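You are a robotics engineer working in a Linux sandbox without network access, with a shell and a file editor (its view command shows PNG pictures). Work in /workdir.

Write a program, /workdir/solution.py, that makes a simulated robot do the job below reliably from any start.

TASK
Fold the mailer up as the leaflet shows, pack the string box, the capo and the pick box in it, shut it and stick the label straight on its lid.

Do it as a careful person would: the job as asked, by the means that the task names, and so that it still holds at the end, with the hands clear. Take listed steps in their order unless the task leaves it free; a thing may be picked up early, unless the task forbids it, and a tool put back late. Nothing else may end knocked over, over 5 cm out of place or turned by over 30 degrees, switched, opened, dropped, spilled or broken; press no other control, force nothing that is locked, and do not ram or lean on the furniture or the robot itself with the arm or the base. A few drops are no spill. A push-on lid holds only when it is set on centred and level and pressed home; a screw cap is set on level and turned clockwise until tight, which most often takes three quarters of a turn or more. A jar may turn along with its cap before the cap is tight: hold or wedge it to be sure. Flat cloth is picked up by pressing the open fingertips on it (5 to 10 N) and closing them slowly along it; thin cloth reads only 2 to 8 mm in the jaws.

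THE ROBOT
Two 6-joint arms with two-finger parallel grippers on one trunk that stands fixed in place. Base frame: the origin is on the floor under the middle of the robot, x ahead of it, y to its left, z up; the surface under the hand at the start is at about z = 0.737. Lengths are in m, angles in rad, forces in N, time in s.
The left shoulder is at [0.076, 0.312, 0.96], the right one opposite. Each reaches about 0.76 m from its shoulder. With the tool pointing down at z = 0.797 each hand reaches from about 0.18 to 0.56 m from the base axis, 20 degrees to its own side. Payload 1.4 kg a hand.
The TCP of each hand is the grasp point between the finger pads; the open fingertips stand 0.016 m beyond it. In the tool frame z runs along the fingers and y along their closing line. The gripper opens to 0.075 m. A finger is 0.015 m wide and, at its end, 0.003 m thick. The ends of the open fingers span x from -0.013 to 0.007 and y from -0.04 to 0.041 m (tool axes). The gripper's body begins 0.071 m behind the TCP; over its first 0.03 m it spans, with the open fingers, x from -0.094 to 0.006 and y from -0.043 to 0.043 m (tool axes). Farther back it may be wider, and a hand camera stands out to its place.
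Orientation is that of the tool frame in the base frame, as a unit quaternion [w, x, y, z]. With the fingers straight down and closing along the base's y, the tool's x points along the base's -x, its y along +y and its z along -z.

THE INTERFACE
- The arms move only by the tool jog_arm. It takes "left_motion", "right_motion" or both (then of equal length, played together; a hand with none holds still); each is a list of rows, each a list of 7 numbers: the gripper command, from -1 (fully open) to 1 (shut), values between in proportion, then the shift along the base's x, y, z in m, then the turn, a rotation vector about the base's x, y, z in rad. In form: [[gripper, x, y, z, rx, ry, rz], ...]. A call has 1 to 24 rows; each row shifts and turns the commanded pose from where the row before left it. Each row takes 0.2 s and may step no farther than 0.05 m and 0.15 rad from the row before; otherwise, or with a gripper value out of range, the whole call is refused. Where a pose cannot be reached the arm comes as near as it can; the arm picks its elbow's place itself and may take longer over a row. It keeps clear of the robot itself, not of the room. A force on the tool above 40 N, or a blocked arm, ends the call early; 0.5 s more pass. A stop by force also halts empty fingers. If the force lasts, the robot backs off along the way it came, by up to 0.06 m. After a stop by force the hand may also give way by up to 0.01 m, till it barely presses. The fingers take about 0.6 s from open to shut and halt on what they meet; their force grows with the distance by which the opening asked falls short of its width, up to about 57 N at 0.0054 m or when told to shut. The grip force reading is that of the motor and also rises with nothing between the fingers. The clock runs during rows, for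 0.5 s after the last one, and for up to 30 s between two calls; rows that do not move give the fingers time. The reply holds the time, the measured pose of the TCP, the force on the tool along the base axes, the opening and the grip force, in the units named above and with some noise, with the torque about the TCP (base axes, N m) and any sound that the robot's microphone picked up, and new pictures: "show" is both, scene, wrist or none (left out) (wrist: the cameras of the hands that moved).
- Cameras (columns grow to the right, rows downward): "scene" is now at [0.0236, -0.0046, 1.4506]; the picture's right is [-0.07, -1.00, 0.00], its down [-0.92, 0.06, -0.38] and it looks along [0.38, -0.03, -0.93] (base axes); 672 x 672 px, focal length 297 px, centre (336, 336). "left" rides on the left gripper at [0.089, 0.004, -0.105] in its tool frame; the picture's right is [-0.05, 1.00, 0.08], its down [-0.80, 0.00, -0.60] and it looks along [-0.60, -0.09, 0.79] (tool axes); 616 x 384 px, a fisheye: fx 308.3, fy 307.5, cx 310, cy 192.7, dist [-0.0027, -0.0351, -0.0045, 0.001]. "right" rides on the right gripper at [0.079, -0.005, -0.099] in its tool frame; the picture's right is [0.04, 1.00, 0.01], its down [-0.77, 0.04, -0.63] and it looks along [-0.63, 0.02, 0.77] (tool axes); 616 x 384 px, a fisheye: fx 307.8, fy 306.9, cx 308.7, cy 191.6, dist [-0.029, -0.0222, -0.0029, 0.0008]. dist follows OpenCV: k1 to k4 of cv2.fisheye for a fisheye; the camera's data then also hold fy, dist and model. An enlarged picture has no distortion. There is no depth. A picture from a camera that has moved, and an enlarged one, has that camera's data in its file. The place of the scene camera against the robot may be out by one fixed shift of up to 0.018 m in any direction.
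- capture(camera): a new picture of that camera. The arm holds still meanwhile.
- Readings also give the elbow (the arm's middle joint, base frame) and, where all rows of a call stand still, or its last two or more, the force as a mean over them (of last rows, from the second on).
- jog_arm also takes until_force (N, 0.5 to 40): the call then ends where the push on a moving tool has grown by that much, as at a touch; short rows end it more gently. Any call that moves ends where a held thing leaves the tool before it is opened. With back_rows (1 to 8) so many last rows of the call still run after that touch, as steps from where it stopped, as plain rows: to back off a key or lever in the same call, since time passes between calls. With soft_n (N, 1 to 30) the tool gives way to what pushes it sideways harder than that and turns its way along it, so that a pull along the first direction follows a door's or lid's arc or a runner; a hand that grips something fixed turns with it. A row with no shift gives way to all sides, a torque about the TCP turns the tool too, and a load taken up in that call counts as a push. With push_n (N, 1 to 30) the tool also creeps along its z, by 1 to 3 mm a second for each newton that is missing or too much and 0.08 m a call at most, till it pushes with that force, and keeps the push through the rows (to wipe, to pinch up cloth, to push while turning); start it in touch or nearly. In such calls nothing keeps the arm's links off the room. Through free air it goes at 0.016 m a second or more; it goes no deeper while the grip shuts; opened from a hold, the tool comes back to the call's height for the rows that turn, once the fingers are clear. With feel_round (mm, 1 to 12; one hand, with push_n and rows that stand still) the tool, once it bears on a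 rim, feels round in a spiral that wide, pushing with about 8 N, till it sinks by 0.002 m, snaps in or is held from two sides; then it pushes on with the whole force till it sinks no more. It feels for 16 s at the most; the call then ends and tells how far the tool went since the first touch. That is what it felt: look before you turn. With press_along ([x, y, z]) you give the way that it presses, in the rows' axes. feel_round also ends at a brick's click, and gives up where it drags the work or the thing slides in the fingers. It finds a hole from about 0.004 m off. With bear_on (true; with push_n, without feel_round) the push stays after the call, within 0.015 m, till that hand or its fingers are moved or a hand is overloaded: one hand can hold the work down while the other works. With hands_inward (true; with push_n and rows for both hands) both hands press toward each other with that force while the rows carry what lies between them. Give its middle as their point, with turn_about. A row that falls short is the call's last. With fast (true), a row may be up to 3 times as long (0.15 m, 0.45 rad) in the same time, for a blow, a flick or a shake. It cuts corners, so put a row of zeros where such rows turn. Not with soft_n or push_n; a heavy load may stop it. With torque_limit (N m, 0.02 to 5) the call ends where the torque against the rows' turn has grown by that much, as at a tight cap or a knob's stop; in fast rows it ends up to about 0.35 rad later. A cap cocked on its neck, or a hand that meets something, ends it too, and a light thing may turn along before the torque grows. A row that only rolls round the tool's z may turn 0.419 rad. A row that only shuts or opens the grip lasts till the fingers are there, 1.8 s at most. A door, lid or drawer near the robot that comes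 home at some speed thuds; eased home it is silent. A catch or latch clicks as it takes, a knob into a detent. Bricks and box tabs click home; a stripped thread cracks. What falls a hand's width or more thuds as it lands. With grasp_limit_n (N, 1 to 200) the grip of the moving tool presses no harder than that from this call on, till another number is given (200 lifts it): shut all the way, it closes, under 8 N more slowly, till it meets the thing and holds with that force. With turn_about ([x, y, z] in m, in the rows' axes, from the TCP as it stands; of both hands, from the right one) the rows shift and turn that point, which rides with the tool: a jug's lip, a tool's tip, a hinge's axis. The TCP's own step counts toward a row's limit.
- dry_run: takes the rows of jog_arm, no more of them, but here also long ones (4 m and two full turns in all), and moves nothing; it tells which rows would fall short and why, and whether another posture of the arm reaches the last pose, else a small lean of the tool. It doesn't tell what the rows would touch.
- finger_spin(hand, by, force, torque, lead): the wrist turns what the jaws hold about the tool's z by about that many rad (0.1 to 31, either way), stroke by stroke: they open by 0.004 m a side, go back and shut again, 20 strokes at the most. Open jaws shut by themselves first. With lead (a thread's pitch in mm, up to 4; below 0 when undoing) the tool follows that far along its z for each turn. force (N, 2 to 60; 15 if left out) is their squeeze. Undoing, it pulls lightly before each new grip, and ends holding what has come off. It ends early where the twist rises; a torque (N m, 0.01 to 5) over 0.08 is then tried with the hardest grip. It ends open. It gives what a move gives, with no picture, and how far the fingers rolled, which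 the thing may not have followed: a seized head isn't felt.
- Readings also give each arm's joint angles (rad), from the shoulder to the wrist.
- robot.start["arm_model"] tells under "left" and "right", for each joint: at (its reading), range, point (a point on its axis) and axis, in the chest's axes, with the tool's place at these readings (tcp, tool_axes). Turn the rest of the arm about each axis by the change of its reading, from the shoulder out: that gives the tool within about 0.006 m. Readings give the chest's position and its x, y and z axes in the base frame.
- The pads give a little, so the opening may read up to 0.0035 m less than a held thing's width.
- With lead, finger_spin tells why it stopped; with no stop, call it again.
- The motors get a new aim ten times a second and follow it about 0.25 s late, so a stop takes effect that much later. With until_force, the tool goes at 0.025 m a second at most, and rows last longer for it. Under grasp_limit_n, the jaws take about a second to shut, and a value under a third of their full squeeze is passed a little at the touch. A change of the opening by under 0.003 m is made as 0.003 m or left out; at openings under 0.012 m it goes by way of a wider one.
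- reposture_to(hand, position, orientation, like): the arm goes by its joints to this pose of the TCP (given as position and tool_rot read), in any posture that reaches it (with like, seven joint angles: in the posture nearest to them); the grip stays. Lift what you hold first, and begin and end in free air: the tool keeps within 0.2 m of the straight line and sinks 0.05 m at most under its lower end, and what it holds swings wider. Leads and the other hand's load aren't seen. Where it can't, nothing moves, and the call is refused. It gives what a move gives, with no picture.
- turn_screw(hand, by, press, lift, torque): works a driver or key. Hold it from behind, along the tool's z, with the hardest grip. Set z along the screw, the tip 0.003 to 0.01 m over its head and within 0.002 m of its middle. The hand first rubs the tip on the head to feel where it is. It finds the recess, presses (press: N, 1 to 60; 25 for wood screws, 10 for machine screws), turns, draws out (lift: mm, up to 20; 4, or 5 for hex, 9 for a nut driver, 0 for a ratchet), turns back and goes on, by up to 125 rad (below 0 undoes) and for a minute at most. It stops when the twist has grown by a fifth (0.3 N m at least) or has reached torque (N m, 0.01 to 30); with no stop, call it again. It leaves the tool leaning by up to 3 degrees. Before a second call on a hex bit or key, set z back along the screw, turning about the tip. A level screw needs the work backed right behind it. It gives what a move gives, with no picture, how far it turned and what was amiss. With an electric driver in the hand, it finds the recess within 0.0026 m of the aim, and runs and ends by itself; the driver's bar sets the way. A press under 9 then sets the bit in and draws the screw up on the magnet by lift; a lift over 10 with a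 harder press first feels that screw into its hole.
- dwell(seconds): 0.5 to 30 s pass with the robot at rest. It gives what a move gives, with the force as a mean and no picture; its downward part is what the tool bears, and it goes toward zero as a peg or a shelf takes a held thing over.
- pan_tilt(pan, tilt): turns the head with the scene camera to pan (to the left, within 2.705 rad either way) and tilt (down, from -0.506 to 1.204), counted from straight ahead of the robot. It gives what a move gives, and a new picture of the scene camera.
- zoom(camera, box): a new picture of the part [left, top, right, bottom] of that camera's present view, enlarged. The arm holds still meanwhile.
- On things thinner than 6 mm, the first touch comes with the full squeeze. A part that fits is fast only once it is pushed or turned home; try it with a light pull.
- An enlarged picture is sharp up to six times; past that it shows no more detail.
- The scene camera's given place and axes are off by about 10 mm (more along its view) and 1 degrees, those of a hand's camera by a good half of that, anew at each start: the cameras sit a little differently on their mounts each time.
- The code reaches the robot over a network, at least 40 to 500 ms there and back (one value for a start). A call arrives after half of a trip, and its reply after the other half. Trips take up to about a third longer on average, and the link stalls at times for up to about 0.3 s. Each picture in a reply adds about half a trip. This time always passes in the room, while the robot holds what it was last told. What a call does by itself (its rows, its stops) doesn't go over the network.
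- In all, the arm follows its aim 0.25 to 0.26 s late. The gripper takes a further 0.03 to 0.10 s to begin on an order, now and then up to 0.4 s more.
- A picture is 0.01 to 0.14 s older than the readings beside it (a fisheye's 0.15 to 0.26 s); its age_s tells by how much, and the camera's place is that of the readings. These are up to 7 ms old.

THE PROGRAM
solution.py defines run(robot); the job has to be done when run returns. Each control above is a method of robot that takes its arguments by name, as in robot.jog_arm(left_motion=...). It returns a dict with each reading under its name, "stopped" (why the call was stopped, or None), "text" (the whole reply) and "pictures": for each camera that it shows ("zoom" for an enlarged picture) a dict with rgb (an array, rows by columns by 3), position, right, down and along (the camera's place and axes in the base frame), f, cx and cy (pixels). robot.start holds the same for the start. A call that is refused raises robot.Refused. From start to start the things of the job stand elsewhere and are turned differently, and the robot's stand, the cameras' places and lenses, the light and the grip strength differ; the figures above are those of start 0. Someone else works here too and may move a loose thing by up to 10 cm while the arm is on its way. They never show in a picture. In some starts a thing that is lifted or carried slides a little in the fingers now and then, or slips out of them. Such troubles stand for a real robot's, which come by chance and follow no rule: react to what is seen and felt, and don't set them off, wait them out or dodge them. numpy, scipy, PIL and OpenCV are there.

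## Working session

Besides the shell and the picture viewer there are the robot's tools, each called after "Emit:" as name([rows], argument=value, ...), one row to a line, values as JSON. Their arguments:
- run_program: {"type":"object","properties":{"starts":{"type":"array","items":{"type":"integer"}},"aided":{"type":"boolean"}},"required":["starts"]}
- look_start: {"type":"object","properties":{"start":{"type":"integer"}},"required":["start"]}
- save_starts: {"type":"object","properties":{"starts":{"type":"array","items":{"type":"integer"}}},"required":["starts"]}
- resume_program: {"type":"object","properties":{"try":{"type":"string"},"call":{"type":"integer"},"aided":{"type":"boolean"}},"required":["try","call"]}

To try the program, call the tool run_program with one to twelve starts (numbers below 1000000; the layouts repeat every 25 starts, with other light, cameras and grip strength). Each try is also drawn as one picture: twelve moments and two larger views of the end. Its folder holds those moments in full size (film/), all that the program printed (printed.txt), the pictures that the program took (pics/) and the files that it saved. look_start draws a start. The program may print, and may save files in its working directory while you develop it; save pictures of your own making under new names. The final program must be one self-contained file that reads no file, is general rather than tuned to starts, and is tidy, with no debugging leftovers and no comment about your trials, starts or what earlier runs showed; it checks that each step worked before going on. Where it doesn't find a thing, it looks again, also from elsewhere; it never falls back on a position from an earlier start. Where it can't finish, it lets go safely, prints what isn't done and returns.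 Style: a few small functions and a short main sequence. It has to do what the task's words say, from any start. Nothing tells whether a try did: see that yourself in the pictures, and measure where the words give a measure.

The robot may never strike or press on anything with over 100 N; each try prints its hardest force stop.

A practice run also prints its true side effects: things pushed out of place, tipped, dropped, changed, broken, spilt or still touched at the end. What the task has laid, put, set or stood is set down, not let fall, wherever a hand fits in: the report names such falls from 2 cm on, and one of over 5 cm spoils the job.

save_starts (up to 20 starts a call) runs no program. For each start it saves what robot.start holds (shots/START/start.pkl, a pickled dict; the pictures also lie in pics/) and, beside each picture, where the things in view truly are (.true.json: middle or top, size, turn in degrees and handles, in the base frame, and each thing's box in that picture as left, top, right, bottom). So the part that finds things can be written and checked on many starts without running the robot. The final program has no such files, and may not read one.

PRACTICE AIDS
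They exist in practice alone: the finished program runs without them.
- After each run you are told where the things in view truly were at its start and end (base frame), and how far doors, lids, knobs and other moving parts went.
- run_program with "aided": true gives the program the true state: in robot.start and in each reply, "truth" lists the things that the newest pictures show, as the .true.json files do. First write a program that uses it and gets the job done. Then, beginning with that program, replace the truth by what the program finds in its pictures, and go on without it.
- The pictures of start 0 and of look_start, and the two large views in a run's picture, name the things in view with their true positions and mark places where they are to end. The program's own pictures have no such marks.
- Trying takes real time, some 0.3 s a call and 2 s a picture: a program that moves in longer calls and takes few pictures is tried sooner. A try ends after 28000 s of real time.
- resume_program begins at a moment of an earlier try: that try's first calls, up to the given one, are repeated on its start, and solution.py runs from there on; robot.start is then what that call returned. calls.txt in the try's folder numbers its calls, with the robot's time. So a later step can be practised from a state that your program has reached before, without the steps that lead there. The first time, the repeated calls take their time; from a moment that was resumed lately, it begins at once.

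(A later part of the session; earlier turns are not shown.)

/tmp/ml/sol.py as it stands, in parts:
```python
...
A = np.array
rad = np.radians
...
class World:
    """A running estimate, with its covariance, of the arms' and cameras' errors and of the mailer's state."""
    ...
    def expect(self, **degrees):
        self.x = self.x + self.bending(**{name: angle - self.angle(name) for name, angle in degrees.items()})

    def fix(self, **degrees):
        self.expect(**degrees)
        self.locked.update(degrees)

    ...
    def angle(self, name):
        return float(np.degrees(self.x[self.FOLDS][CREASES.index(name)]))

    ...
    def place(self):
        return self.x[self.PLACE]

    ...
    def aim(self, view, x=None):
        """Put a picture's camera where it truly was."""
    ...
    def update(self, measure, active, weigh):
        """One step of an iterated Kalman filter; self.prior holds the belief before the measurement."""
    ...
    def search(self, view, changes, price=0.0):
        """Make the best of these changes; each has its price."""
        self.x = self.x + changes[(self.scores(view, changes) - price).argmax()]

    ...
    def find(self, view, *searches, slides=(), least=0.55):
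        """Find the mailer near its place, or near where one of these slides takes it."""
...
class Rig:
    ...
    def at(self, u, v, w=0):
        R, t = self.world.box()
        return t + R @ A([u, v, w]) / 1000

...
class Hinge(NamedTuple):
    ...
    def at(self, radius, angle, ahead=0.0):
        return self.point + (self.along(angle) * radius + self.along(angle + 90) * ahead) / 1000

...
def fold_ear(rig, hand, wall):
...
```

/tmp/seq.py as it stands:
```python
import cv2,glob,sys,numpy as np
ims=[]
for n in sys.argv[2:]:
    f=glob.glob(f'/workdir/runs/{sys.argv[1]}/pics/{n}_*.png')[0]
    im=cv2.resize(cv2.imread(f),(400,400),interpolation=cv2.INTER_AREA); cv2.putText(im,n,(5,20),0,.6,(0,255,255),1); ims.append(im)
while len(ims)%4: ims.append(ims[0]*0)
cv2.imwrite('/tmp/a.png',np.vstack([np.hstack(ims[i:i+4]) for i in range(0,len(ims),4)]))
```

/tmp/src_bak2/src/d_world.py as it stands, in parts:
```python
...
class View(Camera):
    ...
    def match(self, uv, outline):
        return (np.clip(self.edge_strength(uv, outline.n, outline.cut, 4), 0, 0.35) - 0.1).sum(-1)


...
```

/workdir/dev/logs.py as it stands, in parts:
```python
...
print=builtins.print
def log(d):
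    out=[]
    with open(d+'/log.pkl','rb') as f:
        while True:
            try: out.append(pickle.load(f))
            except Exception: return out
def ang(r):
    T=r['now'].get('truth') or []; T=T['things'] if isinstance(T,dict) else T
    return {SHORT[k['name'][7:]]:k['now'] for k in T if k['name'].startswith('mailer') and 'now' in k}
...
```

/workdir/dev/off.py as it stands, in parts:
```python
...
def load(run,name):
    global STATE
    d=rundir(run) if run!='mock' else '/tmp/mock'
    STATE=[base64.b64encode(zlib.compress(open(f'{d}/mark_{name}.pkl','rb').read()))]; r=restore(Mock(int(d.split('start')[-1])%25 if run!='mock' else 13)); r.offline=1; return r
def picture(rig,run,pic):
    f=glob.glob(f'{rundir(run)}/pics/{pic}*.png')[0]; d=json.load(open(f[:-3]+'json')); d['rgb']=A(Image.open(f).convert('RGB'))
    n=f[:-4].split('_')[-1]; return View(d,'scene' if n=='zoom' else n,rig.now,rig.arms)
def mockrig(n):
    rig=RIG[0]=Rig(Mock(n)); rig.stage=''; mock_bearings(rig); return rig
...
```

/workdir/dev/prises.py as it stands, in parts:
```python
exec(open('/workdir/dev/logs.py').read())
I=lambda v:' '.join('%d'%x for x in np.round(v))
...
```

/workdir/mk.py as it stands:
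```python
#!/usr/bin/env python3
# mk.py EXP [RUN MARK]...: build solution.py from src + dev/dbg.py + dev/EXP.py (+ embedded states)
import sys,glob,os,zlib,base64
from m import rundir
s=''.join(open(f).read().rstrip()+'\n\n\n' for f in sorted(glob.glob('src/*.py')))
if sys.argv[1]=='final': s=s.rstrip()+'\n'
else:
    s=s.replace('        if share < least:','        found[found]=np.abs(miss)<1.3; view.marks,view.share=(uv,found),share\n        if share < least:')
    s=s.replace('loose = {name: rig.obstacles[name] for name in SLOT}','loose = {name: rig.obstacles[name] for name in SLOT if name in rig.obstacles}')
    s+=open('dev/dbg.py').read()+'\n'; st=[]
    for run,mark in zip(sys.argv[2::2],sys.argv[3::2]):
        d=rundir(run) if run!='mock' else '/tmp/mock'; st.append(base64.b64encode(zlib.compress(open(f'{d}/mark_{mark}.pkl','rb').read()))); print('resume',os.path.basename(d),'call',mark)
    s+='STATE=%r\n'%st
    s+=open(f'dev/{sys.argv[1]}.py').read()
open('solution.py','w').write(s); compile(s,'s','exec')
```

View /tmp/a.png

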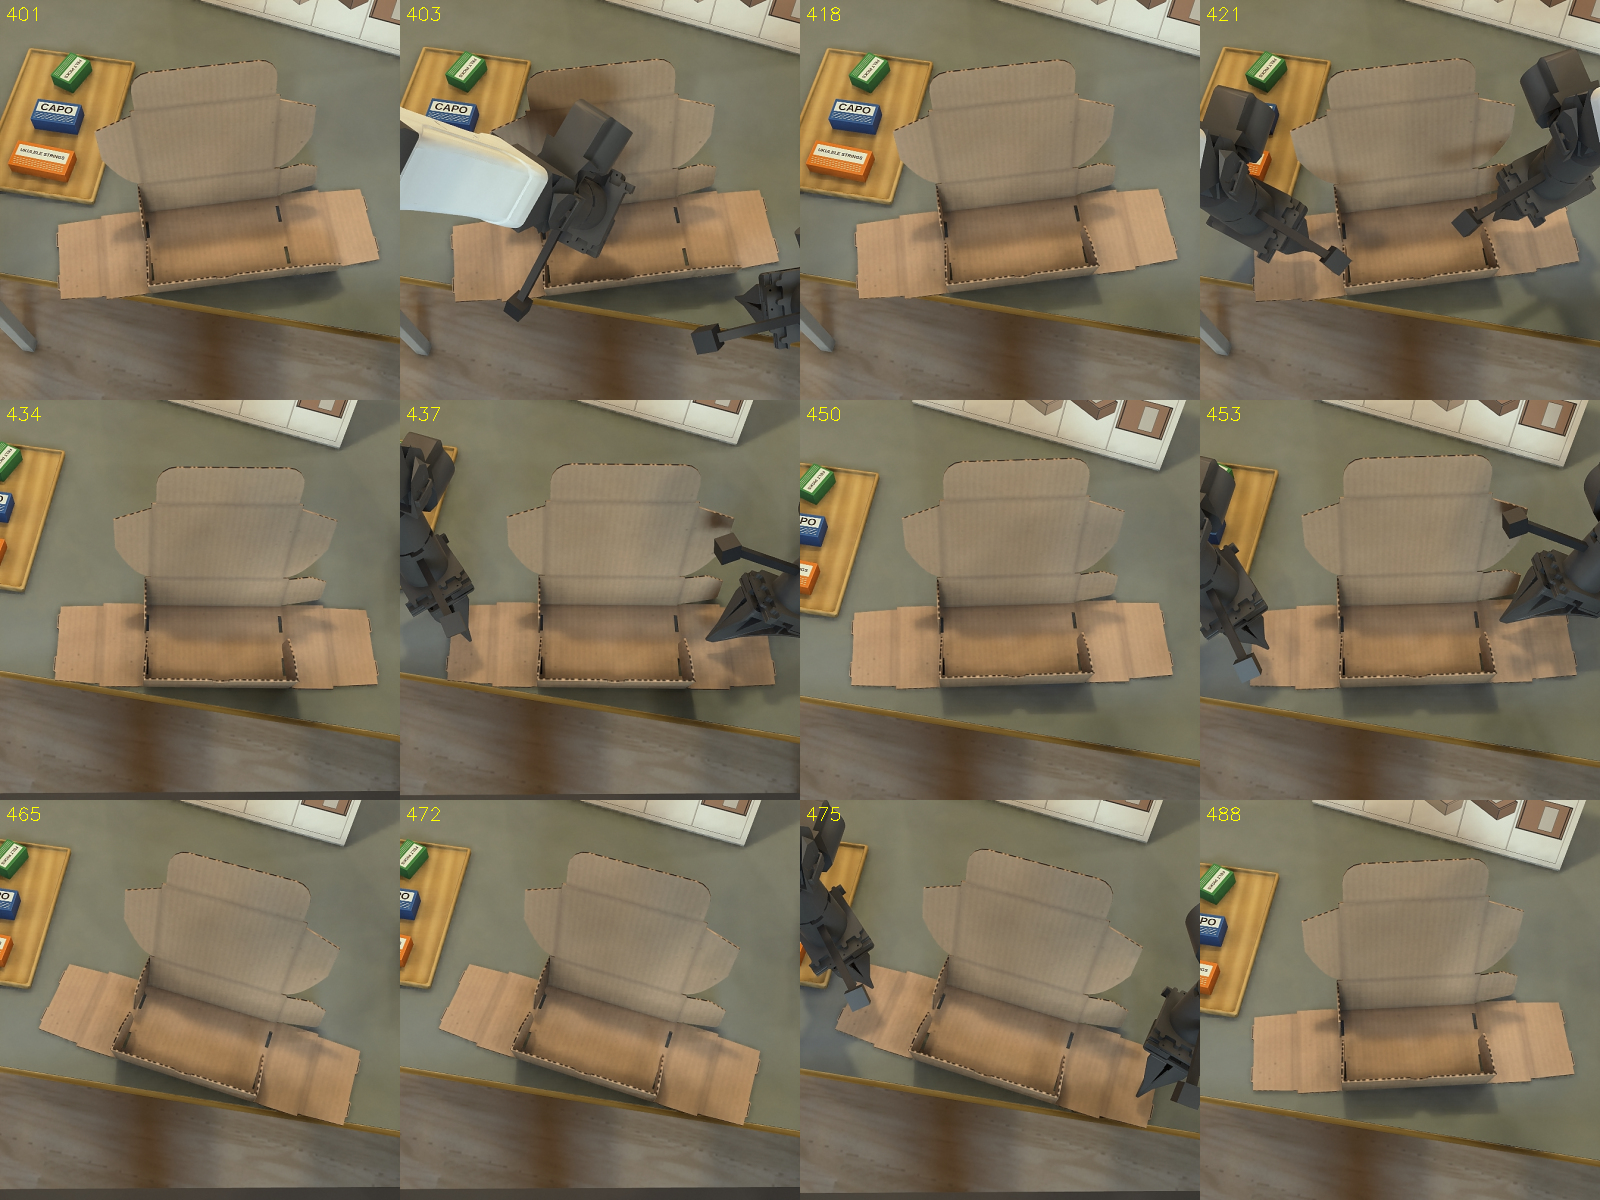

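```bash
cd /workdir && python3 /tmp/seq.py 134_start156 488 492 497 499; cat src/h_walls.py | sed -n '110,200p'; grep -n "def fold_ear" -B32 -A28 src/i_sides.py | cut -d- -f2- | cut -c1-170
```

```text
        push = [wall.pushing(55, a, wall.tool(np.interp(a, (20, 110), (first, 90)), lean, camera), 0.035, 12, 4.5 * (a > angles[0])) for a in angles]
        near = [push[0].moved(rig.way(0, -1) * 0.012 + UP * h) for h in (0.045, 0)]
        yield (lean / 25) ** 2 + (first - 62 + u - 26) / 10, Way(near=near, push=push)


def fold_front(rig):
    world = rig.world
    spots = [(abs(u - 10) / 30 + abs(v - 10) / 20, u, v) for u in (-10, 15, 40) for v in (10, 25)]
    way = set_to(rig, FOR_WALLS, LEFT, lambda: ((front_options(rig), world.card(["front", "fearL", "fearR"])),
                                                (pin_options(rig, spots, 18), world.card(front=145))))
    rig.move({LEFT: way.near}, step=0.015)
    rig.track(LEFT, way.push)
    bear_down(rig, LEFT)
    upright = min(way.push, key=lambda pose: abs(rig.local(pose.p)[1] + 48))
    back = [pose.eased() for pose in way.push[::-1] if rig.local(pose.p)[1] >= rig.local(upright.p)[1]]
    rig.push(LEFT, back + [upright.eased(UP * 0.04)], step=0.015)
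    world.expect(front=85)


def lid_raise_options(rig):
    """Ways to take the lid, and the back wall with it, up by a finger behind its wing."""
    start, table = rig.world.angle("back"), rig.at(0, 0, 3)[2]
    for near, far, tilt, first in product((-0.6, -0.35, -0.1), (-0.1, 0.1), (60, 70), (54, 64)):
        push = []
        for angle in (start - 3, *np.linspace(start + 10, 106, 6)):
            toward, lean, u, radius, force = (np.interp(angle, (start, 45, 70, 100), values) for values in (
                (near, near / 2, far, far), (first, 80, 75, tilt), (113, 110, 103, 96), (130, 130, 125, 120), (0, 2, 2, 2)))
            pose = sweeping(crease(rig, "back", -u), radius, angle, tilted(rig, (-1, toward), lean, (0, -1)), 133 - u, rig.way(-1, 0), force)
            push.append(pose.moved(UP * max(0, table - pose.p[2])))
        yield (64 - first) / 5 - 2 * near - 4 * far, Way(
            near=[push[0].moved(rig.way(-1, 0, 0.8) * 0.06), push[0].moved(rig.way(-1, 0, 0.2) * 0.03), push[0]], push=push[1:],
            leave=[push[-2].eased(), push[-4].eased(), push[-4].eased(rig.way(-1, 0) * 0.055)])


def raise_lid(rig):
    world = rig.world
    spots = [((u / 35) ** 2 + abs(v - 10) / 20, u, v) for u in (20, 55, 85, 130) for v in (10, -15)]
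    way = set_to(rig, FOR_WALLS, LEFT, lambda: ((lid_raise_options(rig), world.card(["back", "lid", "tuck", "wingL", "bearL"])),
                                                (pin_options(rig, spots, 20), world.card(back=106))))
    rig.move({LEFT: way.near}, step=0.015)
    rig.move({LEFT: way.push}, step=0.015, wait=18)
    rig.move({LEFT: way.leave}, step=0.025)
    world.expect(back=55)


def lid_over_options(rig):
    """Ways to lay the standing lid over the floor, by a finger that slides from behind its tuck flap down to the wall, and to let it up again."""
    start, out, leans = rig.world.angle("back"), rig.way(-1, 0), side_leans(rig, LEFT, range(10, 81, 10), range(-45, 46, 15))
    stages = [(start - 5, 190, 56), ((start + 80) / 2, 190, 56), (90, 185, 56), (103, 170, 56), (113, 145, 56), (121, 115, 54), (127, 85, 50),
              (132, 60, 45), (141, 58, 45), (151, 58, 45), (162, 58, 45), (125, 62, 50), (112, 105, 56), (98, 150, 56), (78, 185, 56)]
    poses = [[sweeping(wall, radius, angle, R, 27, out, 1.5 * angle / radius * (k > 0)) for R in leans]
             for k, (angle, radius, u) in enumerate(stages) for wall in [crease(rig, "back", -u)]]
    costs = A([rig.rate(LEFT, [(0, [pose]) for pose in stage], rig.world.card(stages=1, back=angle, lid=3))[0] for stage, (angle, _, _) in zip(poses, stages)])
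    for chain in best_chains(leans, costs):
        way = [stage[k] for stage, k in zip(poses, chain)]
        yield costs[range(len(chain)), chain].mean(), Way(
            near=[way[0].moved(out * 0.05), way[0]], push=way[1:3], press=way[3:11],
            leave=[pose.eased() for pose in way[9:7:-1] + way[11:]] + [way[-1].eased(out * 0.05)])


def lay_lid_over(rig):
    world = rig.world
    spots = [(abs(u - 186) / 15 + abs(v) / 20, u, v) for u in (175, 186, 200) for v in (0, -25)]
    way = set_to(rig, FOR_WALLS, LEFT, lambda: ((lid_over_options(rig), world.card(["back", "lid", "tuck", "wingL", "wingR", "bearL", "bearR"])),
                                                (pin_options(rig, spots, 24), world.card(back=156))))
    rig.move({LEFT: way.near}, step=0.015)
    rig.move({LEFT: way.push}, step=0.02)
    rig.track(LEFT, way.press)
    bear_down(rig, LEFT)
    rig.push(LEFT, way.leave, step=0.02)
    world.expect(back=88)


def raise_wall(rig, wall, least):
    """Card springs back, so a wall is folded nearly flat over the floor to stay upright."""
    def step(_):
        if rig.world.angle(wall) < 10:
            tip_wall(rig, wall)
        elif wall == "front":
            fold_front(rig)
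        elif rig.world.angle(wall) < 40:
            raise_lid(rig)
        else:
            lay_lid_over(rig)

    def stands(tries):
        ears = range(-42, 15, 4) if rig.world.angle(wall) > 60 else range(0, 50, 4)     # folding a wall over bends its ears back
        look(rig, {wall: np.arange(0, 106, 1.5)}, {wall[0] + "earL": ears}, {wall[0] + "earR": [a for a in ears if a < 15]})
        return rig.world.angle(wall) > least - 1.5 * tries
    if rig.world.angle(wall) < least:
        persist(rig, f"raising the {wall} wall", step, stands, 8)
# ---------------------------------------------------------------- ears and side walls

def ear_options(rig, hand, wall, peak):
    """Ways to push an ear of a standing wall round with the shut fingertips, low down so that the wall is not bent back."""
    name, leans = wall[0] + "ear" + END[hand], side_leans(rig, hand, range(8, 65, 8), range(-60, 121, 20))
    ear, upward, card = crease(rig, name, 72 * FORE[wall]), crease(rig, wall, 0).along(rig.world.angle(wall)), rig.world.card([name], **{wall: 92})
    stages, angles = [], np.linspace(rig.world.angle(name) - 16, peak, 14)
    for k, angle in enumerate(angles):
        overhang = (ear.along(angle + 90) @ leans @ FINGER_EDGES[FINGER_EDGES[:, 2] > -0.045].T).max(1)
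        dislikes = 2 * (1 + leans[:, 2, 2]) + short(-overhang, -0.006, 0.003 if angle > 140 else 0.007)
        poses = [sweeping(ear, 43, angle, R, 35, upward).moved(UP * 0.006 * max(np.sin(rad(angle)), 0)) for R in leans]
        stages.append([(dislike, [pose.back(0.06), pose.back(0.03)] * (k == 0) + [pose]) for dislike, pose in zip(dislikes, poses)])
    for chain in best_chains(leans, [rig.rate(hand, stage, card)[0] for stage in stages]):
        dislikes, pushes = zip(*[stage[k] for stage, k in zip(stages, chain)])
        push, flush = sum(pushes, []), 2 + (angles < 16).sum()
        yield sum(dislikes) / 4, Way(straighten=push[:flush], push=push[flush:],
                                     leave=[pose.moved(UP * 0.005) for pose in push[-2:-5:-1]] + [push[-4].back(0.06)])


def hold_for_side(rig, hand, force):
    """The plan by which the other hand holds the mailer while this one works at its side."""
    other = OTHER[hand]
    if rig.world.angle("outer" + END[other]) > 80:
        return wall_grip_options(rig, other, 22), rig.world.card(side_parts(other))
    return pin_options(rig, [(abs(u - 40) / 30, SIDE[other] * u, -4) for u in (25, 40, 58)], force), rig.world.card(lid=rig.world.angle("lid") + 8)


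28:def fold_ear(rig, hand, wall):
    world, ear = rig.world, wall[0] + "ear" + END[hand]

    def step(tries):
        way = set_to(rig, FOR_SIDES, hand, lambda: ((ear_options(rig, hand, wall, 170 + 4 * tries), world.card([ear])), hold_for_side(rig, hand, 16)))
        rig.move({hand: way.straighten}, step=0.015, wait=9)
        rig.move({hand: way.push}, step=0.012, wait=10 + 10 * tries)
        rig.move({hand: way.leave}, step=0.02)
        world.expect(**{ear: 90})

    def is_in(tries):
        look(rig, {ear: range(-42, 121, 3)})
        return world.angle(ear) > 82 - 3 * tries
    persist(rig, f"folding the {hand} {wall} ear in", step, is_in)


def side_lift_options(rig, hand):
    """Ways to loosen a side flap from the table, curl it up, bend its inner wall over, take that by the faces and lift the outer wall with it."""
    s, outer = SIDE[hand], crease(rig, "outer" + END[hand], -8)
    lying = rig.world.angle("top" + END[hand]) < 20
    for slant, lean, camera in product((-8, 0, 8), (0, 12, 24, 32), (s, -s)):
        def held(angle, direction, radius=25, gap=0.0, force=0.0):
            return Pose(outer.next(55, angle).at(radius, direction), outer.tool(direction, s * lean, camera), gap, force * outer.along(angle + 90))

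        def behind(direction, radius=59.6, overlap=16, angle=0, gap=0.0, force=0.0):
            return outer.next(55, angle).pushing(radius, direction, outer.tool(72, s * lean, camera), gap, overlap, force)
        up = prise_way(outer, 114.6, 20, slant, camera, 11)[:6] + [
            prise_way(outer.next(55, 7), 59.6, a, np.interp(a, (20, 80), (slant, s * lean)), camera, grip)[-1]
            for a, grip in ((10, 9), (30, 7), (48, 5.5), (65, 4.5), (80, 3.5), (93, 2.5))]
```

View /tmp/a.png

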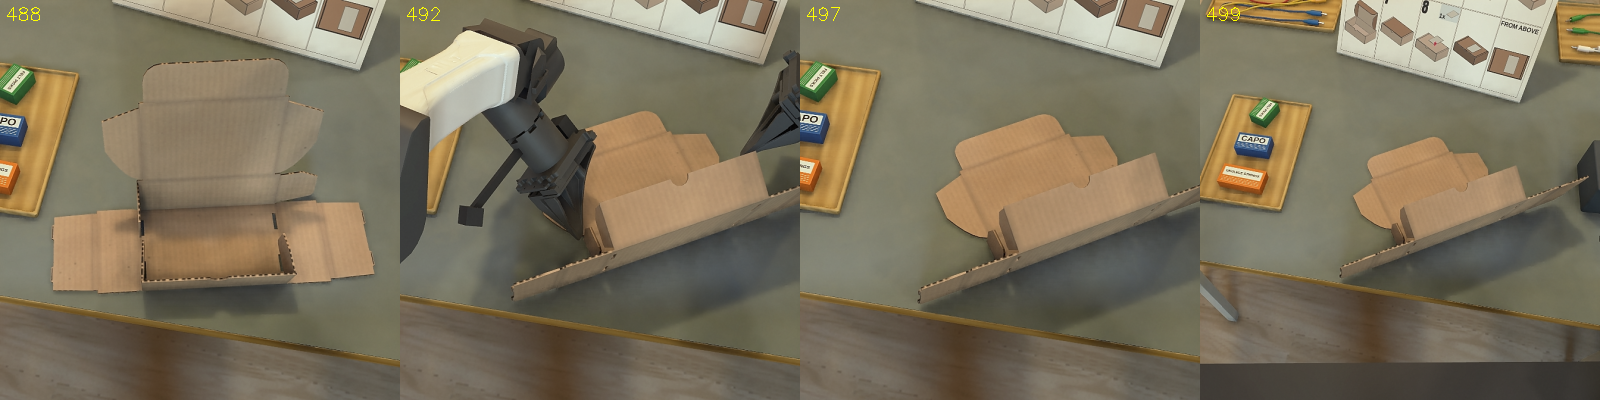

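```bash
cd /workdir && cat dev/off.py | cut -c1-260; sed -n '/^class View/,/^def sample/p' src/c_arm.py; sed -n '/    def find(/,$p' src/d_world.py | head -70
```

```text
"""offline: load src + dbg, restore a mark, load a picture as a View"""
import sys,glob,json,pickle,zlib,base64,os
sys.path.insert(0,'/workdir'); sys.path.insert(0,'/workdir/dev')
from PIL import Image
from m import rundir
from mock import Mock
exec(compile(''.join(open(f).read()+'\n' for f in sorted(glob.glob('/workdir/src/*.py')))+open('/workdir/dev/dbg.py').read(),'all','exec'))
def load(run,name):
    global STATE
    d=rundir(run) if run!='mock' else '/tmp/mock'
    STATE=[base64.b64encode(zlib.compress(open(f'{d}/mark_{name}.pkl','rb').read()))]; r=restore(Mock(int(d.split('start')[-1])%25 if run!='mock' else 13)); r.offline=1; return r
def picture(rig,run,pic):
    f=glob.glob(f'{rundir(run)}/pics/{pic}*.png')[0]; d=json.load(open(f[:-3]+'json')); d['rgb']=A(Image.open(f).convert('RGB'))
    n=f[:-4].split('_')[-1]; return View(d,'scene' if n=='zoom' else n,rig.now,rig.arms)
def mockrig(n):
    rig=RIG[0]=Rig(Mock(n)); rig.stage=''; mock_bearings(rig); return rig
def records(run):
    out=[]
    with open(rundir(run)+'/data.pkl','rb') as f:
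        while True:
            try: out.append(dict(pickle.load(f),run=run))
            except EOFError: return out
def stage(rig,r):
    rig.now.update(r['now']); rig.world.x,rig.world.P=r['x'].copy(),r['P'].copy(); rig.n=r['n']; v=rig.world.aim(picture(rig,r['run'],picname(r['run'],r['n'])))
    if v.name=='scene' and not os.environ.get('NOBD'):
        h=head_of(rig,r['run']); v.card=h.card; v.room=cv2.remap(h.room,((np.stack(np.meshgrid(*map(np.arange,v.rgb.shape[1::-1])),-1)-v.centre)/v.f*h.f+h.centre).astype(np.float32),None,cv2.INTER_LINEAR)
    return v
HEADS={}
def head_of(rig,run):
    if run in HEADS: return HEADS[run]
    d=rundir(run); m=sorted(int(f.split('_')[-1][:-4]) for f in glob.glob(d+'/mark_*'))[1]; keep=RIG[0],dict(TRUTH); r=load(run,m); RIG[0]=keep[0]; TRUTH.update(keep[1])
    calls=[l.split() for l in open(d+'/calls.txt')][:m]
    ref=picname(run,[int(c[0]) for c in calls if c[3]=='capture'][-1])
    if 'scene' in ref: h=picture(r,run,ref)
    else:
        h=picture(r,run,picname(run,[int(c[0]) for c in calls if c[3]=='pan_tilt'][-1])); w=picture(r,run,picname(run,m))
        uv=(np.stack(np.meshgrid(*map(np.arange,h.rgb.shape[1::-1])),-1)-h.centre)/h.f*w.f+w.centre; ins=w.sees(uv,0)
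        h.rgb=np.where(ins[...,None],cv2.remap(w.rgb,uv.astype(np.float32),None,cv2.INTER_LINEAR),h.rgb)
    r.view=lambda n:h; h.blank=cv2.resize(r.world.sketch(h)[..., 0], h.rgb.shape[1::-1]); note_colours(r)
    HEADS.clear(); HEADS[run]=r.head; return r.head
def picname(run,n):
    d=rundir(run); calls=[int(l.split()[0]) for l in open(d+'/calls.txt') if l.split()[3] in('zoom','capture','pan_tilt')]
    pics=sorted((os.path.basename(f)[:-4] for f in glob.glob(d+'/pics/*.png') if '/000_' not in f),key=lambda s:int(s.split('_')[0]))
    return pics[calls.index(n)-len(calls)]
def sheet(ims,cols,w):
    ims=[cv2.resize(i,(w,i.shape[0]*w//i.shape[1]),interpolation=cv2.INTER_AREA) for i in ims]; h=max(i.shape[0] for i in ims)
    M=np.zeros((h*-(-len(ims)//cols),w*cols,3),np.uint8)
    for k,i in enumerate(ims): M[k//cols*h:k//cols*h+i.shape[0],k%cols*w:k%cols*w+w]=i if i.ndim==3 else i[...,None]
    Image.fromarray(M).save('/tmp/a.png')
    def find(self, view, *searches, slides=(), least=0.55):
        """Find the mailer near its place, or near where one of these slides takes it."""
        self.expect(**self.locked)
        start, found = self.x, []
        for slide, folds_first in product([0, *slides], (False, True)):
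            self.x = start + slide
            if folds_first:
                self.bend_to(view, searches, [], (5,))
            self.nudge(view, self.SLIDES, (8, 6, 4, 3, 2, 1.5, 1))
            self.bend_to(view, searches, self.SLIDES / 2, (5, 2, 1))
            found, self.x = found + [self.x - start], start
        self.search(view, found)
        self.reset(self.FOLDS, self.x[self.FOLDS], rad(1.5) * np.isin(CREASES, self.raised()))
        self.loosen()
        return self.see(view, WIDE[3:], least=least) or self.see(view, WIDE, least=0.65)

    def see_fingertips(self, views):
        """Tie a hand's camera to its open fingertips, from those pictures that show them against the card."""
        view = views[-1]
        p, R = view.tools[view.name]
        tips = A([p + R @ [0.0065, s * (view.gap[view.name] / 2 + 0.002), 0] for s in (-1, 1)])

        def predict(x):
            mount = x[self.MOUNT[view.name]]
            view.p, view.R = view.told[0] + view.told[1] @ mount[:3], view.told[1] @ rot(mount[3:])
            return view.project(tips)
        found = []
        for uv in predict(self.x):
            window = uv + A([(du, dv) for du in (-22, 0, 22) for dv in (-22, 0, 22)])
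            clear = [v for v in views if (self.card_along(self.aim(v).p, v.p + v.ray(window)) < np.inf).all()]
            found.append(np.median([find_fingertip(v.rgb, uv) for v in clear], axis=0) if clear else [np.nan] * 2)
        found = A(found)
        use = ~np.isnan(found)
        self.prior = self.x.copy(), self.P.copy()
        self.update(lambda x: (predict(x) - found)[use], self.free(self.MOUNT[view.name]), lambda r: 2 / (1 + (r / 8) ** 2))
        return use.all()


def find_fingertip(rgb, uv):
    """The top of the dark finger near uv, seen against card."""
    u, v = np.round(uv).astype(int) - 22
    crop = rgb[v:v + 52, u:u + 44].astype(np.float32)
    red = cv2.resize(cv2.GaussianBlur(crop[..., 0] * 1.5 - crop[..., 2], (0, 0), 0.6), None, fx=4, fy=4, interpolation=cv2.INTER_CUBIC)
    dark = red < (np.percentile(red[-40:], 10) + np.median(red[:40])) / 2
    _, labels, stats, _ = cv2.connectedComponentsWithStats(dark.astype(np.uint8))
    rows, cols = np.nonzero(labels == 1 + stats[1:, cv2.CC_STAT_AREA].argmax())
    return A([u + (cols[rows < rows.min() + 5].mean() + 0.5) / 4 - 0.5, v + rows.min() / 4 - 0.5])


class View(Camera):
    """A picture together with the robot's readings at that moment."""

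    def __init__(self, picture, name, readings, arms):
        super().__init__(picture)
        self.name, self.told, self.hands = name, (self.p, self.R), None
        self.room, self.card = np.zeros(self.rgb.shape, np.float32), BROWN      # the tinges of the room without the mailer, and of card
        self.q = {h: A(readings[h + "_joint angles"])[JOINTS] for h in HANDS}
        self.gap = {h: readings[h + "_finger_gap"] for h in HANDS}
        self.tools = {h: read_pose(readings, h) for h in HANDS}
        self.bend = arms[name].sag(self.q[name]) if name in HANDS else None

    @cached_property
    def cues(self):
        return brownness(self.rgb), whiteness(self.rgb), flutes(self.rgb)

    @cached_property
    def clues(self):
        """How much each pixel, at half the picture's size, speaks for or against a face of card, a crease and a cut edge."""
        apart, light = self.card - self.room, np.log(cv2.GaussianBlur(self.rgb.astype(np.float32), (0, 0), 0.8) + 20)
        card = np.clip(2.5 * ((tinge(self.rgb) - self.room - 0.47 * apart) * apart).sum(2) / ((apart ** 2).sum(2) + 0.003), -0.5, 0.5)
```

```bash
cd /workdir && cat > /tmp/x1.py <<'E'
exec(open('/workdir/dev/logs.py').read())
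rig=load('131_start131',sorted(int(f.split('_')[-1][:-4]) for f in glob.glob('runs/131_start131/mark_*'))[1]); w=rig.world
print([k for k in dir(w) if k.isupper()])
rig2=mockrig(6); rig2.offline=1; w=rig2.world
for pic,guess in (('418',(0.43,0.0,-85)),('434',(0.43,-0.1,-90)),('450',(0.45,-0.08,-89)),('488',(0.45,-0.08,-88))):
    v=w.aim(picture(rig2,'134_start156',pic+'_'))
    ray=v.R@[*((A(v.rgb.shape[1::-1])/2-v.centre)/v.f),1]; c=v.p+ray*(rig2.at(0,0,30)[2]-v.p[2])/ray[2]
    w.x[w.PLACE]=[c[0]-.05,c[1],rad(guess[2])]; w.fix(lid=0,tuck=0,wingL=0,wingR=0); w.expect(front=85,back=80,fearL=90,fearR=90,bearL=90,bearR=-10)
    ok=w.find(v,{'back':range(60,100,2)},{'front':range(60,100,2)},{'bearR':range(-42,20,3)},least=.4)
    print(pic,ok,w.place().round(3).tolist(),{k:round(w.angle(k)) for k in('front','back','bearR','fearR')})
E
python3 /tmp/x1.py 2>&1 | grep -v " see "; rm -f ov_*.jpg; for d in runs/13[01]_start* runs/126_start*; do awk -v d=${d##*start} '/^[0-9]+ - /{s=$0} /best [0-9]+ travel/{if($3>40) print d, $3, s}' $d/trace.txt; done | cut -c1-80
```

```text
['BOX', 'FOLDS', 'HOME', 'MOUNT', 'OFFSET', 'P', 'PLACE', 'PLAY', 'SLIDES', 'STAND']
418 False [0.416, 0.017, -1.484] {'front': 85, 'back': 80, 'bearR': -10, 'fearR': 90}
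434 False [0.396, -0.077, -1.571] {'front': 85, 'back': 80, 'bearR': -10, 'fearR': 90}
450 False [0.437, -0.056, -1.553] {'front': 85, 'back': 80, 'bearR': -10, 'fearR': 90}
488 False [0.437, -0.056, -1.536] {'front': 85, 'back': 80, 'bearR': -10, 'fearR': 90}
131 42 546 - packing 1 t=1019
108 57 411 - folding the right back ear in 0 t=807
```

```bash
cd /workdir && cat > /tmp/x2.py <<'E'
exec(open('/workdir/dev/logs.py').read())
for back,ear in eval(sys.argv[1]):
    rig=mockrig(6); w=rig.world
    w.x[w.PLACE]=[.43,0.0,-1.484]; w.fix(lid=0,tuck=0,wingL=0,wingR=0); w.expect(front=80,back=back,fearL=93,fearR=96,bearL=90,bearR=ear)
    print('==',back,ear)
    try: fold_ear(rig,RIGHT,'back')
    except Trouble as e: print('FAIL',e)
E
(python3 /tmp/x2.py "[(76,-10),(80,-30),(84,-10)]" > /tmp/w3a.txt 2>&1 & python3 /tmp/x2.py "[(80,-10),(76,-30),(84,-35)]" > /tmp/w3b.txt 2>&1; wait); cat /tmp/w3a.txt /tmp/w3b.txt | grep -v MOVE | cut -c1-170; ./tr 126_start108 405 440 | cut -c1-170; grep -A3 "best 57 travel" runs/126_start108/trace.txt | cut -c1-170
```

```text
== 76 -10
- folding the right back ear in 0 t=3
  here 37 -> goal (0.43 -0.06 -90) dislike 0
  best 5 l[-125    3   21] t15@-125 c@-35 | r[125   1  21] t15@-65 c@-155
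  best 5 l[-131    1   21] t15@-127 c@-37 | r[119   1  21] t15@-67 c@-157
  best 4 l[-127   -5   21] t15@-127 c@-37 | r[123   2  21] t15@-37 c@174
  plan 12 82s r[151 111  51] t32@0 c@-90 | l[-58  -4  21] t15@-120 c@-151
== 80 -30
- folding the right back ear in 0 t=3
  plan 19 63s r[113 126  44] t40@-20 c@-98 | l[-25  -4  21] t30@-95 c@-95
   why r 0 cost 18.6 d0.0 slack 103@4/2 table -1@15/26 card -1@15/27 | [104  21  25] t40@-40 c@-134
   why l 0 cost 0.1 d0.0 slack 1197@0/4 table 9@1/3 card 8@1/2 | [-25  -4   0] t30@-95 c@-95
== 84 -10
- folding the right back ear in 0 t=3
  plan 11 20s r[143 101  62] t24@-20 c@-115 | l[-25  -4  21] t30@-95 c@-95
== 80 -10
- folding the right back ear in 0 t=3
  plan 13 35s r[146 117  46] t40@-20 c@-98 | l[-25  -4  21] t30@-95 c@-95
== 76 -30
- folding the right back ear in 0 t=3
  here 38 -> goal (0.39 -0.00 -90) dislike 5
  best 5 l[-125    2   21] t15@-125 c@-35 | r[125   0  21] t15@-125 c@-156
  best 4 l[-125    2   21] t15@-67 c@-36 | r[125   6  21] t15@-67 c@-157
  best 4 l[-125   -2   21] t15@-123 c@-33 | r[125   2  21] t15@-63 c@-153
  plan 12 79s r[128 128  42] t40@-0 c@-74 | l[-58  -4  21] t15@-120 c@-151
== 84 -35
- folding the right back ear in 0 t=3
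  plan 17 60s r[119 109  61] t24@-20 c@-96 | l[-25  -4  21] t30@-95 c@-95
   why r 0 cost 17.2 d0.0 slack 158@4/2 table -2@15/26 card -0@15/27 | [105  20  22] t40@-40 c@-134
   why l 0 cost 0.1 d0.0 slack 1197@0/4 table 9@1/3 card 8@1/2 | [-25  -4   0] t30@-95 c@-95
  best 25 travel
   why r 0 cost 5.7 d2.4 slack 275@3/3 table 70@26/3 card 9@26/19 | [514 -65 256] t23@-103 c@-141
   why l 0 cost 2.1 d2.1 slack 275@0/3 table 30@26/3 card 29@26/2 | [-334   -2  193] t27@-70 c@-71
406 peak fearR=171
407 done F18/2 fearR=96
411 - right back ear in 0
411 here 195 -> goal (0.41 -0.02 -74) dislike 5
411 MOVE to (0.455 -0.005 -81) 
419 done F12/13 err [5 1 0] 
423 MOVE to (0.410 -0.020 -74) 
432 ! ['left hand out of reach, approached as far as the arm can: row 1 (row 1: the arm would meet the robot']
432 done F10/13 err [-4 -4 0] 
433 ! ['left hand out of reach, approached as far as the arm can: row 1 (row 1: the arm would meet the robot']
434 ! ['left hand out of reach, approached as far as the arm can: row 2 (row 2: the arm would meet the robot']
439 plan 15 85s r[137 119 46] t40@-20 c@-89 | l[-58 -4 21] t15@-134 c@-165
435   best 57 travel
435    why l 0 cost 43.9 d4.8 slack 150@17/1 table 36@0/2 card 29@0/7 | [-479   26  193] t34@-61 c@-41
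435    why r 0 cost 10.9 d1.6 slack 263@20/1 table 97@0/3 room 18@26/22 card 68@0/2 | [ 305 -111  258] t35@-100 c@-111
439   look (0.382 -0.002 -76) err [2 0 0] 
```

```bash
cd /workdir && cat > /tmp/x3.py <<'E'
exec(open('/workdir/dev/logs.py').read())
tot=0
for d in sorted(glob.glob('runs/1[0-3]*_start*')):
    if not os.path.exists(d+'/log.pkl'): continue
    L=log(d); tot+=L[0]['n']<5; last=None; since=set()
    steps=[(int(l.split()[0]),l.split(' t=')[0].split(' - ')[1]) for l in open(d+'/trace.txt') if re.match(r'\d+ - ',l)] if os.path.exists(d+'/trace.txt') else []
    for r in L:
        if r['control']=='jog_arm': since.add(r['by'][-1].split(':')[0])
        T=r['now'].get('truth') or []; T=T['things'] if isinstance(T,dict) else T
        m=[t for t in T if t['name']=='mailer']
        if m:
            m=m[0]
            if last and since<={'travel'}:
                dd=(A(m['centre'])-last['centre'])*1000
                if np.linalg.norm(dd)>8: print(d[5:],r['n'],dd.round().astype(int),round(m['yaw']-last['yaw']),m['tilt'],([s for n,s in steps if n<r['n']] or ['bearings'])[-1])
            last,since=m,set()
print(tot)
E
python3 /tmp/x3.py
```

```text
118_start3 322 [ -21 -121    0] -1 0 squaring the mailer up 0
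118_start7 391 [-51 -69   0] -3 0 folding the right back ear in 0
120_start54 110 [-16  -8   0] 0 0 raising the back wall 1
120_start61 374 [-9 -8  0] -1 0 folding the left side wall 1
120_start67 978 [  0 -34   0] -2 0 sticking the label on 0
120_start67 987 [ -4 -40   0] -2 0 sticking the label on 0
120_start67 996 [-3 29  0] -2 0 sticking the label on 0
120_start67 1005 [ -8 -39   0] -6 0 sticking the label on 0
120_start67 1014 [-15 -33   0] -1 0 sticking the label on 0
120_start67 1023 [-15 -32   0] 1 0 sticking the label on 0
120_start67 1051 [-4 27  0] -5 0 sticking the label on 0
120_start67 1060 [ -5 -28   0] 5 0 sticking the label on 0
120_start67 1104 [ 24 -24   0] 14 0 sticking the label on 1
120_start71 701 [ 8 -1  0] 3 0 packing 0
120_start71 719 [-91 -27   0] 14 0 packing 1
120_start71 748 [-1  0 -9] 0 0 packing 1
120_start71 799 [39  0 52] -2 59 packing 2
120_start71 801 [ 31  -3 -52] -14 0 packing 2
120_start72 122 [ 16 -14  -5] -2 0 raising the back wall 1
120_start8 358 [ 5 -8  0] 1 0 squaring the mailer up 0
120_start8 364 [-4  8  0] 1 0 squaring the mailer up 0
120_start8 448 [-10  12   0] 1 0 folding the right back ear in 0
121_start67 477 [-73 -76   1] 16 0 folding the right back ear in 0
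121_start67 478 [-27 -53  -1] 18 0 folding the right back ear in 0
121_start69 712 [ 38 108  -6] 37 0 shutting the lid 1
121_start77 366 [-34 -45   0] -3 0 folding the right back ear in 0
124_start102 312 [-24 -28   0] -3 0 raising the front wall 0
124_start102 907 [ 2 20  0] 0 0 shutting the lid 3
124_start102 914 [-3 12  0] -1 0 shutting the lid 3
126_start108 436 [-28  16   0] -2 0 folding the right back ear in 0
130_start126 739 [ 29 213  -2] 52 0 shutting the lid 0
94
```

```bash
cd /workdir && for a in "118_start7 385 392" "121_start77 360 367" "121_start67 470 479"; do set -- $a; echo == $1; awk -v a=$2 -v b=$3 '$1>=a && $1<=b' runs/$1/trace.txt | cut -c1-190; python3 dev/lg.py $1 $(($3-5)) $3 lr | cut -c1-200; done
```

```text
== 118_start7
388   !  ['right hand out of reach, approached as far as the arm can: row 1 (row 1: the arm would meet the robo']
388   no room
388    why r 12 cost 36.0 d11.4 slack 83@3/2 table -6@11/26 feeder 7@5/18 card 4@11/6 | [95 21 19] t56@-40 c@-71
388    why r 18 cost 36.0 d11.4 slack 83@3/2 table -6@11/26 feeder 7@5/18 card 4@11/6 | [95 21 19] t56@-40 c@-71
388    why l 442 cost 0.0 d0.0 slack 611@0/3 table 12@1/3 card 10@1/2 | [-40  -4   0] t0@-180 c@172
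388    why l 487 cost 0.2 d0.2 slack 1035@0/3 table 11@1/3 card 10@1/3 | [-40  -4   0] t15@-158 c@171
388 folding the right back ear in: an arm was stopped on its way
389   !  ['right hand out of reach, approached as far as the arm can: row 2 (row 2: the arm would meet the robo']
390    done F15/14 (0.451 0.031 -82) err [61 -9  9] 
387 move_maile  l[-142 -41 -1] e[-1 -3 3] F[1 3 12] g0 r[105 -80 3] e[-2 -8 -1] F[2 6 10] g0  box[-17 -56 1 -9 t0] 
388 settle  l[-142 -41 -1] e[-1 -3 3] F[0 3 14] g0 r[105 -82 3] e[-2 -7 -1] F[1 6 9] g0  
389 draw_back  l[-142 -42 -1] e[-2 -2 3] F[1 4 12] g0 r[99 -82 6] e[4 -16 63] F[1 4 10] g14  box[-18 -58 1 -9 t0] 
390 draw_back  l[-152 -57 64] e[1 2 3] F[1 0 -1] g15 r[98 -82 5] e[0 0 0] F[1 5 12] g14  box[-18 -59 1 -9 t0] 
391 travel  l[-485 -178 213] e[2 2 2] F[1 0 0] g75 r[420 -319 174] e[-28 85 41] F[0 0 -2] g75  box[43 -119 1 -12 t0] 
== 121_start77
362   !  ['right hand out of reach, approached as far as the arm can: row 1 (row 1: the arm would meet the robo']
362    done F13/13 (0.390 0.080 -90) err [-2  0 -1] 
363   !  ['right hand out of reach, approached as far as the arm can: row 1 (row 1: the arm would meet the robo']
365   !  ['right hand out of reach, approached as far as the arm can: row 1 (row 1: the arm would meet the robo']
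365   best 49 travel
365    why l 0 cost 4.7 d0.3 slack 276@26/3 table 81@0/2 card 36@0/2 | [-302  -55  148] t11@-62 c@-20
365    why r 0 cost 43.8 d6.4 slack 150@20/1 table 52@0/3 card 39@0/2 | [428 -70 189] t34@-116 c@-138
366   !  ['right hand out of reach, approached as far as the arm can: row 15 (row 15: the arm would meet the ro']
362 settle  l[-135 -60 -1] e[0 -3 3] F[0 4 12] g0 r[110 -100 3] e[2 -7 0] F[-1 4 8] g0  box[-10 -74 2 -7 t0] 
363 let_go  l[-125 2 1] e[0 -7 -2] F[0 3 4] g0 r[123 -8 3] e[2 -6 -3] F[0 4 12] g0  box[0 2 2 1 t0] 
364 draw_back  l[-135 -57 50] e[9 42 19] F[0 1 -1] g15 r[122 -10 3] e[0 3 0] F[1 4 11] g0  box[0 -3 2 2 t0] 
365 draw_back  l[-134 -57 50] e[9 42 19] F[0 0 0] g15 r[118 -11 5] e[5 -15 63] F[-1 4 11] g14  box[1 -6 2 1 t0] 
366 travel  l[-347 -127 146] e[-57 -57 58] F[0 0 0] g75 r[482 -159 139] e[-33 53 65] F[0 -1 -1] g75  box[46 -40 2 -2 t0] 
367 draw_back  l[-279 -73 157] e[-58 -55 58] F[0 -1 0] g75 r[482 -159 139] e[0 0 0] F[1 -1 0] g75  
== 121_start67
472    done F14/13 (0.405 -0.035 -45) err [ 8  4 -6] 
476    see scene 0.66 n 365 [-0.1  0.6  0.2] err [0 1 0]
476   look (0.397 -0.038 -39) err [0 1 0] 
476   MOVE to (0.330 -0.020 -63) crowd [0.  0.  0.7 1.1 0. ]
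476   best 9 l[-48  -2  21] t0@-180 c@159 | r[134  16  21] t30@-51 c@-141
479   no room
479    why r 0 cost 237.0 d29.0 slack 97@5/2 table 4@3/3 card -17@0/19 | [102  20  24] t24@-60 c@-179
479    why r 24 cost 237.5 d28.8 slack 97@5/2 table 4@3/3 card -17@0/19 | [102  20  24] t24@-60 c@-179
479    why l 497 cost 0.2 d0.2 slack 1032@0/3 table 11@1/3 card 10@1/3 | [-40  -4   0] t15@-171 c@158
479    why l 507 cost 0.8 d0.2 slack 902@0/3 table 11@1/3 card 10@1/3 | [-40  -4   0] t15@-141 c@-172
479 folding the right back ear in: it is not seen where it was
474 let_go  l[-139 -16 18] e[4 -1 3] F[0 -1 -1] g0 r[117 -5 14] e[-1 3 7] F[0 1 0] g0  box[-3 -9 0 6 t0] 
475 travel  l[-511 222 217] e[2 1 0] F[1 -2 -1] g75 r[173 -364 216] e[-1 0 0] F[0 0 1] g75  
477 travel  l[-6 -15 115] e[-20 10 -37] F[-1 -1 10] g0 r[143 25 47] e[-3 -1 -2] F[0 0 0] g0  box[-8 -106 1 16 t0] 
478 travel  l[-54 -6 12] e[6 4 9] F[-1 -1 0] g0 r[136 16 22] e[-2 0 -2] F[-2 -2 1] g0  box[4 -164 0 34 t0] 
```

```bash
cd /workdir && cat > /tmp/x4.py <<'E'
exec(open('/workdir/dev/logs.py').read())
rows=[]
for d in sorted(glob.glob('runs/1[23]*_start*')):
    if not os.path.exists(d+'/trace.txt'): continue
    T=open(d+'/trace.txt').read().splitlines()
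    i=[k for k,l in enumerate(T) if '- folding the right back ear in 0' in l]; j=[k for k,l in enumerate(T) if '- folding the left front ear in 0' in l]
    if not i or not j: continue
    e=[k for k,l in enumerate(T) if k>i[0] and '- folding the left side wall' in l] or [len(T)]
    seg=T[i[0]:e[0]]; L={r['n']:r for r in log(d)}
    def a(n):
        o={}
        for m in range(n-60,n+1): o.update(ang(L[m]) if m in L else {})
        return o
    a0,a1=a(int(T[j[0]].split()[0])),a(int(seg[0].split()[0])); x=L[int(seg[0].split()[0])]['x'][World.PLACE] if hasattr(World,'PLACE') else None
    first=[l.split()[2] for l in seg if l.split()[1] in('here','plan')][:1]
    pl=[re.search(r'\(.*?\)',l)[0] for l in T[:i[0]] if ' look (' in l][-1]
    rows.append((round(a1.get('back',0)),round(a0.get('back',0)),round(a1.get('bearR',0)),first,sum('MOVE' in l for l in seg),pl,d[5:].replace('start','')))
rows.sort()
for r in rows:
    if r[0]<80 or r[4]: print(*r)
print(len(rows),[r[0] for r in rows])
E
python3 /tmp/x4.py
```

```text
75 144 -6 ['118'] 2 (0.433 -0.182 -80) 131_128
76 143 0 ['inf'] 1 (0.453 -0.000 -98) 124_101
79 146 -10 ['23'] 0 (0.417 -0.141 -90) 120_73
79 148 -13 ['51'] 1 (0.462 -0.017 -80) 131_130
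79 150 -16 ['131'] 2 (0.449 -0.199 -92) 120_54
80 80 -12 ['70'] 1 (0.450 0.000 -72) 126_116
80 83 -15 ['514'] 2 (0.477 0.007 -49) 120_71
80 86 -15 ['59'] 1 (0.493 -0.001 -82) 130_133
80 148 -14 ['37'] 1 (0.452 -0.038 -82) 124_100
80 148 -13 ['34'] 1 (0.459 -0.040 -84) 131_125
80 149 -17 ['78'] 1 (0.490 -0.003 -88) 120_8
80 150 -18 ['164'] 2 (0.451 -0.200 -92) 126_104
80 150 -18 ['191'] 2 (0.451 -0.199 -91) 121_54
81 147 -11 ['34'] 1 (0.457 -0.082 -89) 120_61
81 148 -14 ['36'] 1 (0.463 -0.081 -88) 130_136
81 148 -14 ['46'] 1 (0.447 -0.002 -103) 130_126
81 148 -13 ['37'] 1 (0.468 0.045 -78) 126_120
81 149 -17 ['195'] 2 (0.511 -0.002 -80) 126_108
81 149 -16 ['31'] 1 (0.443 0.040 -88) 131_138
81 150 -17 ['137'] 2 (0.453 -0.201 -91) 130_129
81 153 -27 ['37'] 1 (0.457 0.041 -82) 131_134
82 87 -18 ['406'] 3 (0.511 -0.040 -58) 120_67
82 148 -14 ['45'] 1 (0.464 -0.080 -85) 131_136
82 148 -13 ['32'] 1 (0.449 0.024 -83) 130_140
82 149 -16 ['396'] 2 (0.510 -0.036 -59) 124_117
82 149 -15 ['44'] 1 (0.457 -0.079 -89) 121_61
82 151 -21 ['58'] 5 (0.466 0.080 -82) 121_77
82 153 -25 ['47'] 1 (0.456 0.045 -83) 126_121
83 84 -19 ['379'] 2 (0.472 -0.020 -44) 124_105
83 91 -26 ['62'] 1 (0.396 0.062 -73) 124_102
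83 151 -20 ['37'] 1 (0.452 -0.077 -90) 126_111
83 153 -27 ['48'] 1 (0.449 -0.042 -89) 126_118
85 152 -22 ['427'] 2 (0.514 -0.035 -60) 121_67
85 155 -29 ['47'] 1 (0.455 0.020 -81) 126_115
85 156 -30 ['38'] 1 (0.437 0.004 -90) 131_126
85 157 -35 ['49'] 1 (0.461 0.036 -79) 121_84
86 155 -27 ['514'] 3 (0.510 -0.034 -59) 130_142
86 156 -31 ['47'] 1 (0.467 0.114 -85) 126_114
87 87 -30 ['101'] 3 (0.435 -0.219 -71) 131_139
87 90 -36 ['48'] 2 (0.409 0.097 -76) 121_89
87 155 -31 ['86'] 1 (0.465 0.076 -82) 130_127
87 156 -34 ['57'] 2 (0.471 0.037 -77) 124_109
87 156 -30 ['60'] 1 (0.455 0.019 -81) 121_90
87 157 -34 ['37'] 1 (0.464 -0.040 -90) 126_110
87 158 -35 ['51'] 1 (0.414 -0.166 -72) 124_103
87 159 -30 ['50'] 1 (0.425 0.038 -81) 131_132
87 161 -39 ['58'] 3 (0.431 -0.088 -76) 124_122
88 157 -34 ['68'] 1 (0.472 0.046 -76) 121_71
88 159 -32 ['52'] 1 (0.446 0.045 -76) 124_107
88 160 -40 ['52'] 1 (0.458 0.050 -81) 124_112
88 160 -40 ['58'] 1 (0.456 0.043 -82) 131_137
69 [75, 76, 79, 79, 79, 80, 80, 80, 80, 80, 80, 80, 80, 80, 80, 80, 80, 81, 81, 81, 81, 81, 81, 81, 81, 81, 81, 81, 81, 82, 82, 82, 82, 82, 82, 82, 82, 82, 82, 82, 83, 83, 83, 83, 84, 84, 84, 85, 85, 85, 85, 85, 86, 86, 86, 87, 87, 87, 87, 87, 87, 87, 87, 87, 88, 88, 88, 88, 92]
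```

```bash
cd /workdir && ./mk.py all && df -h . | tail -1
```

```text
/dev/vda        252G   15G   67G  18% /
```

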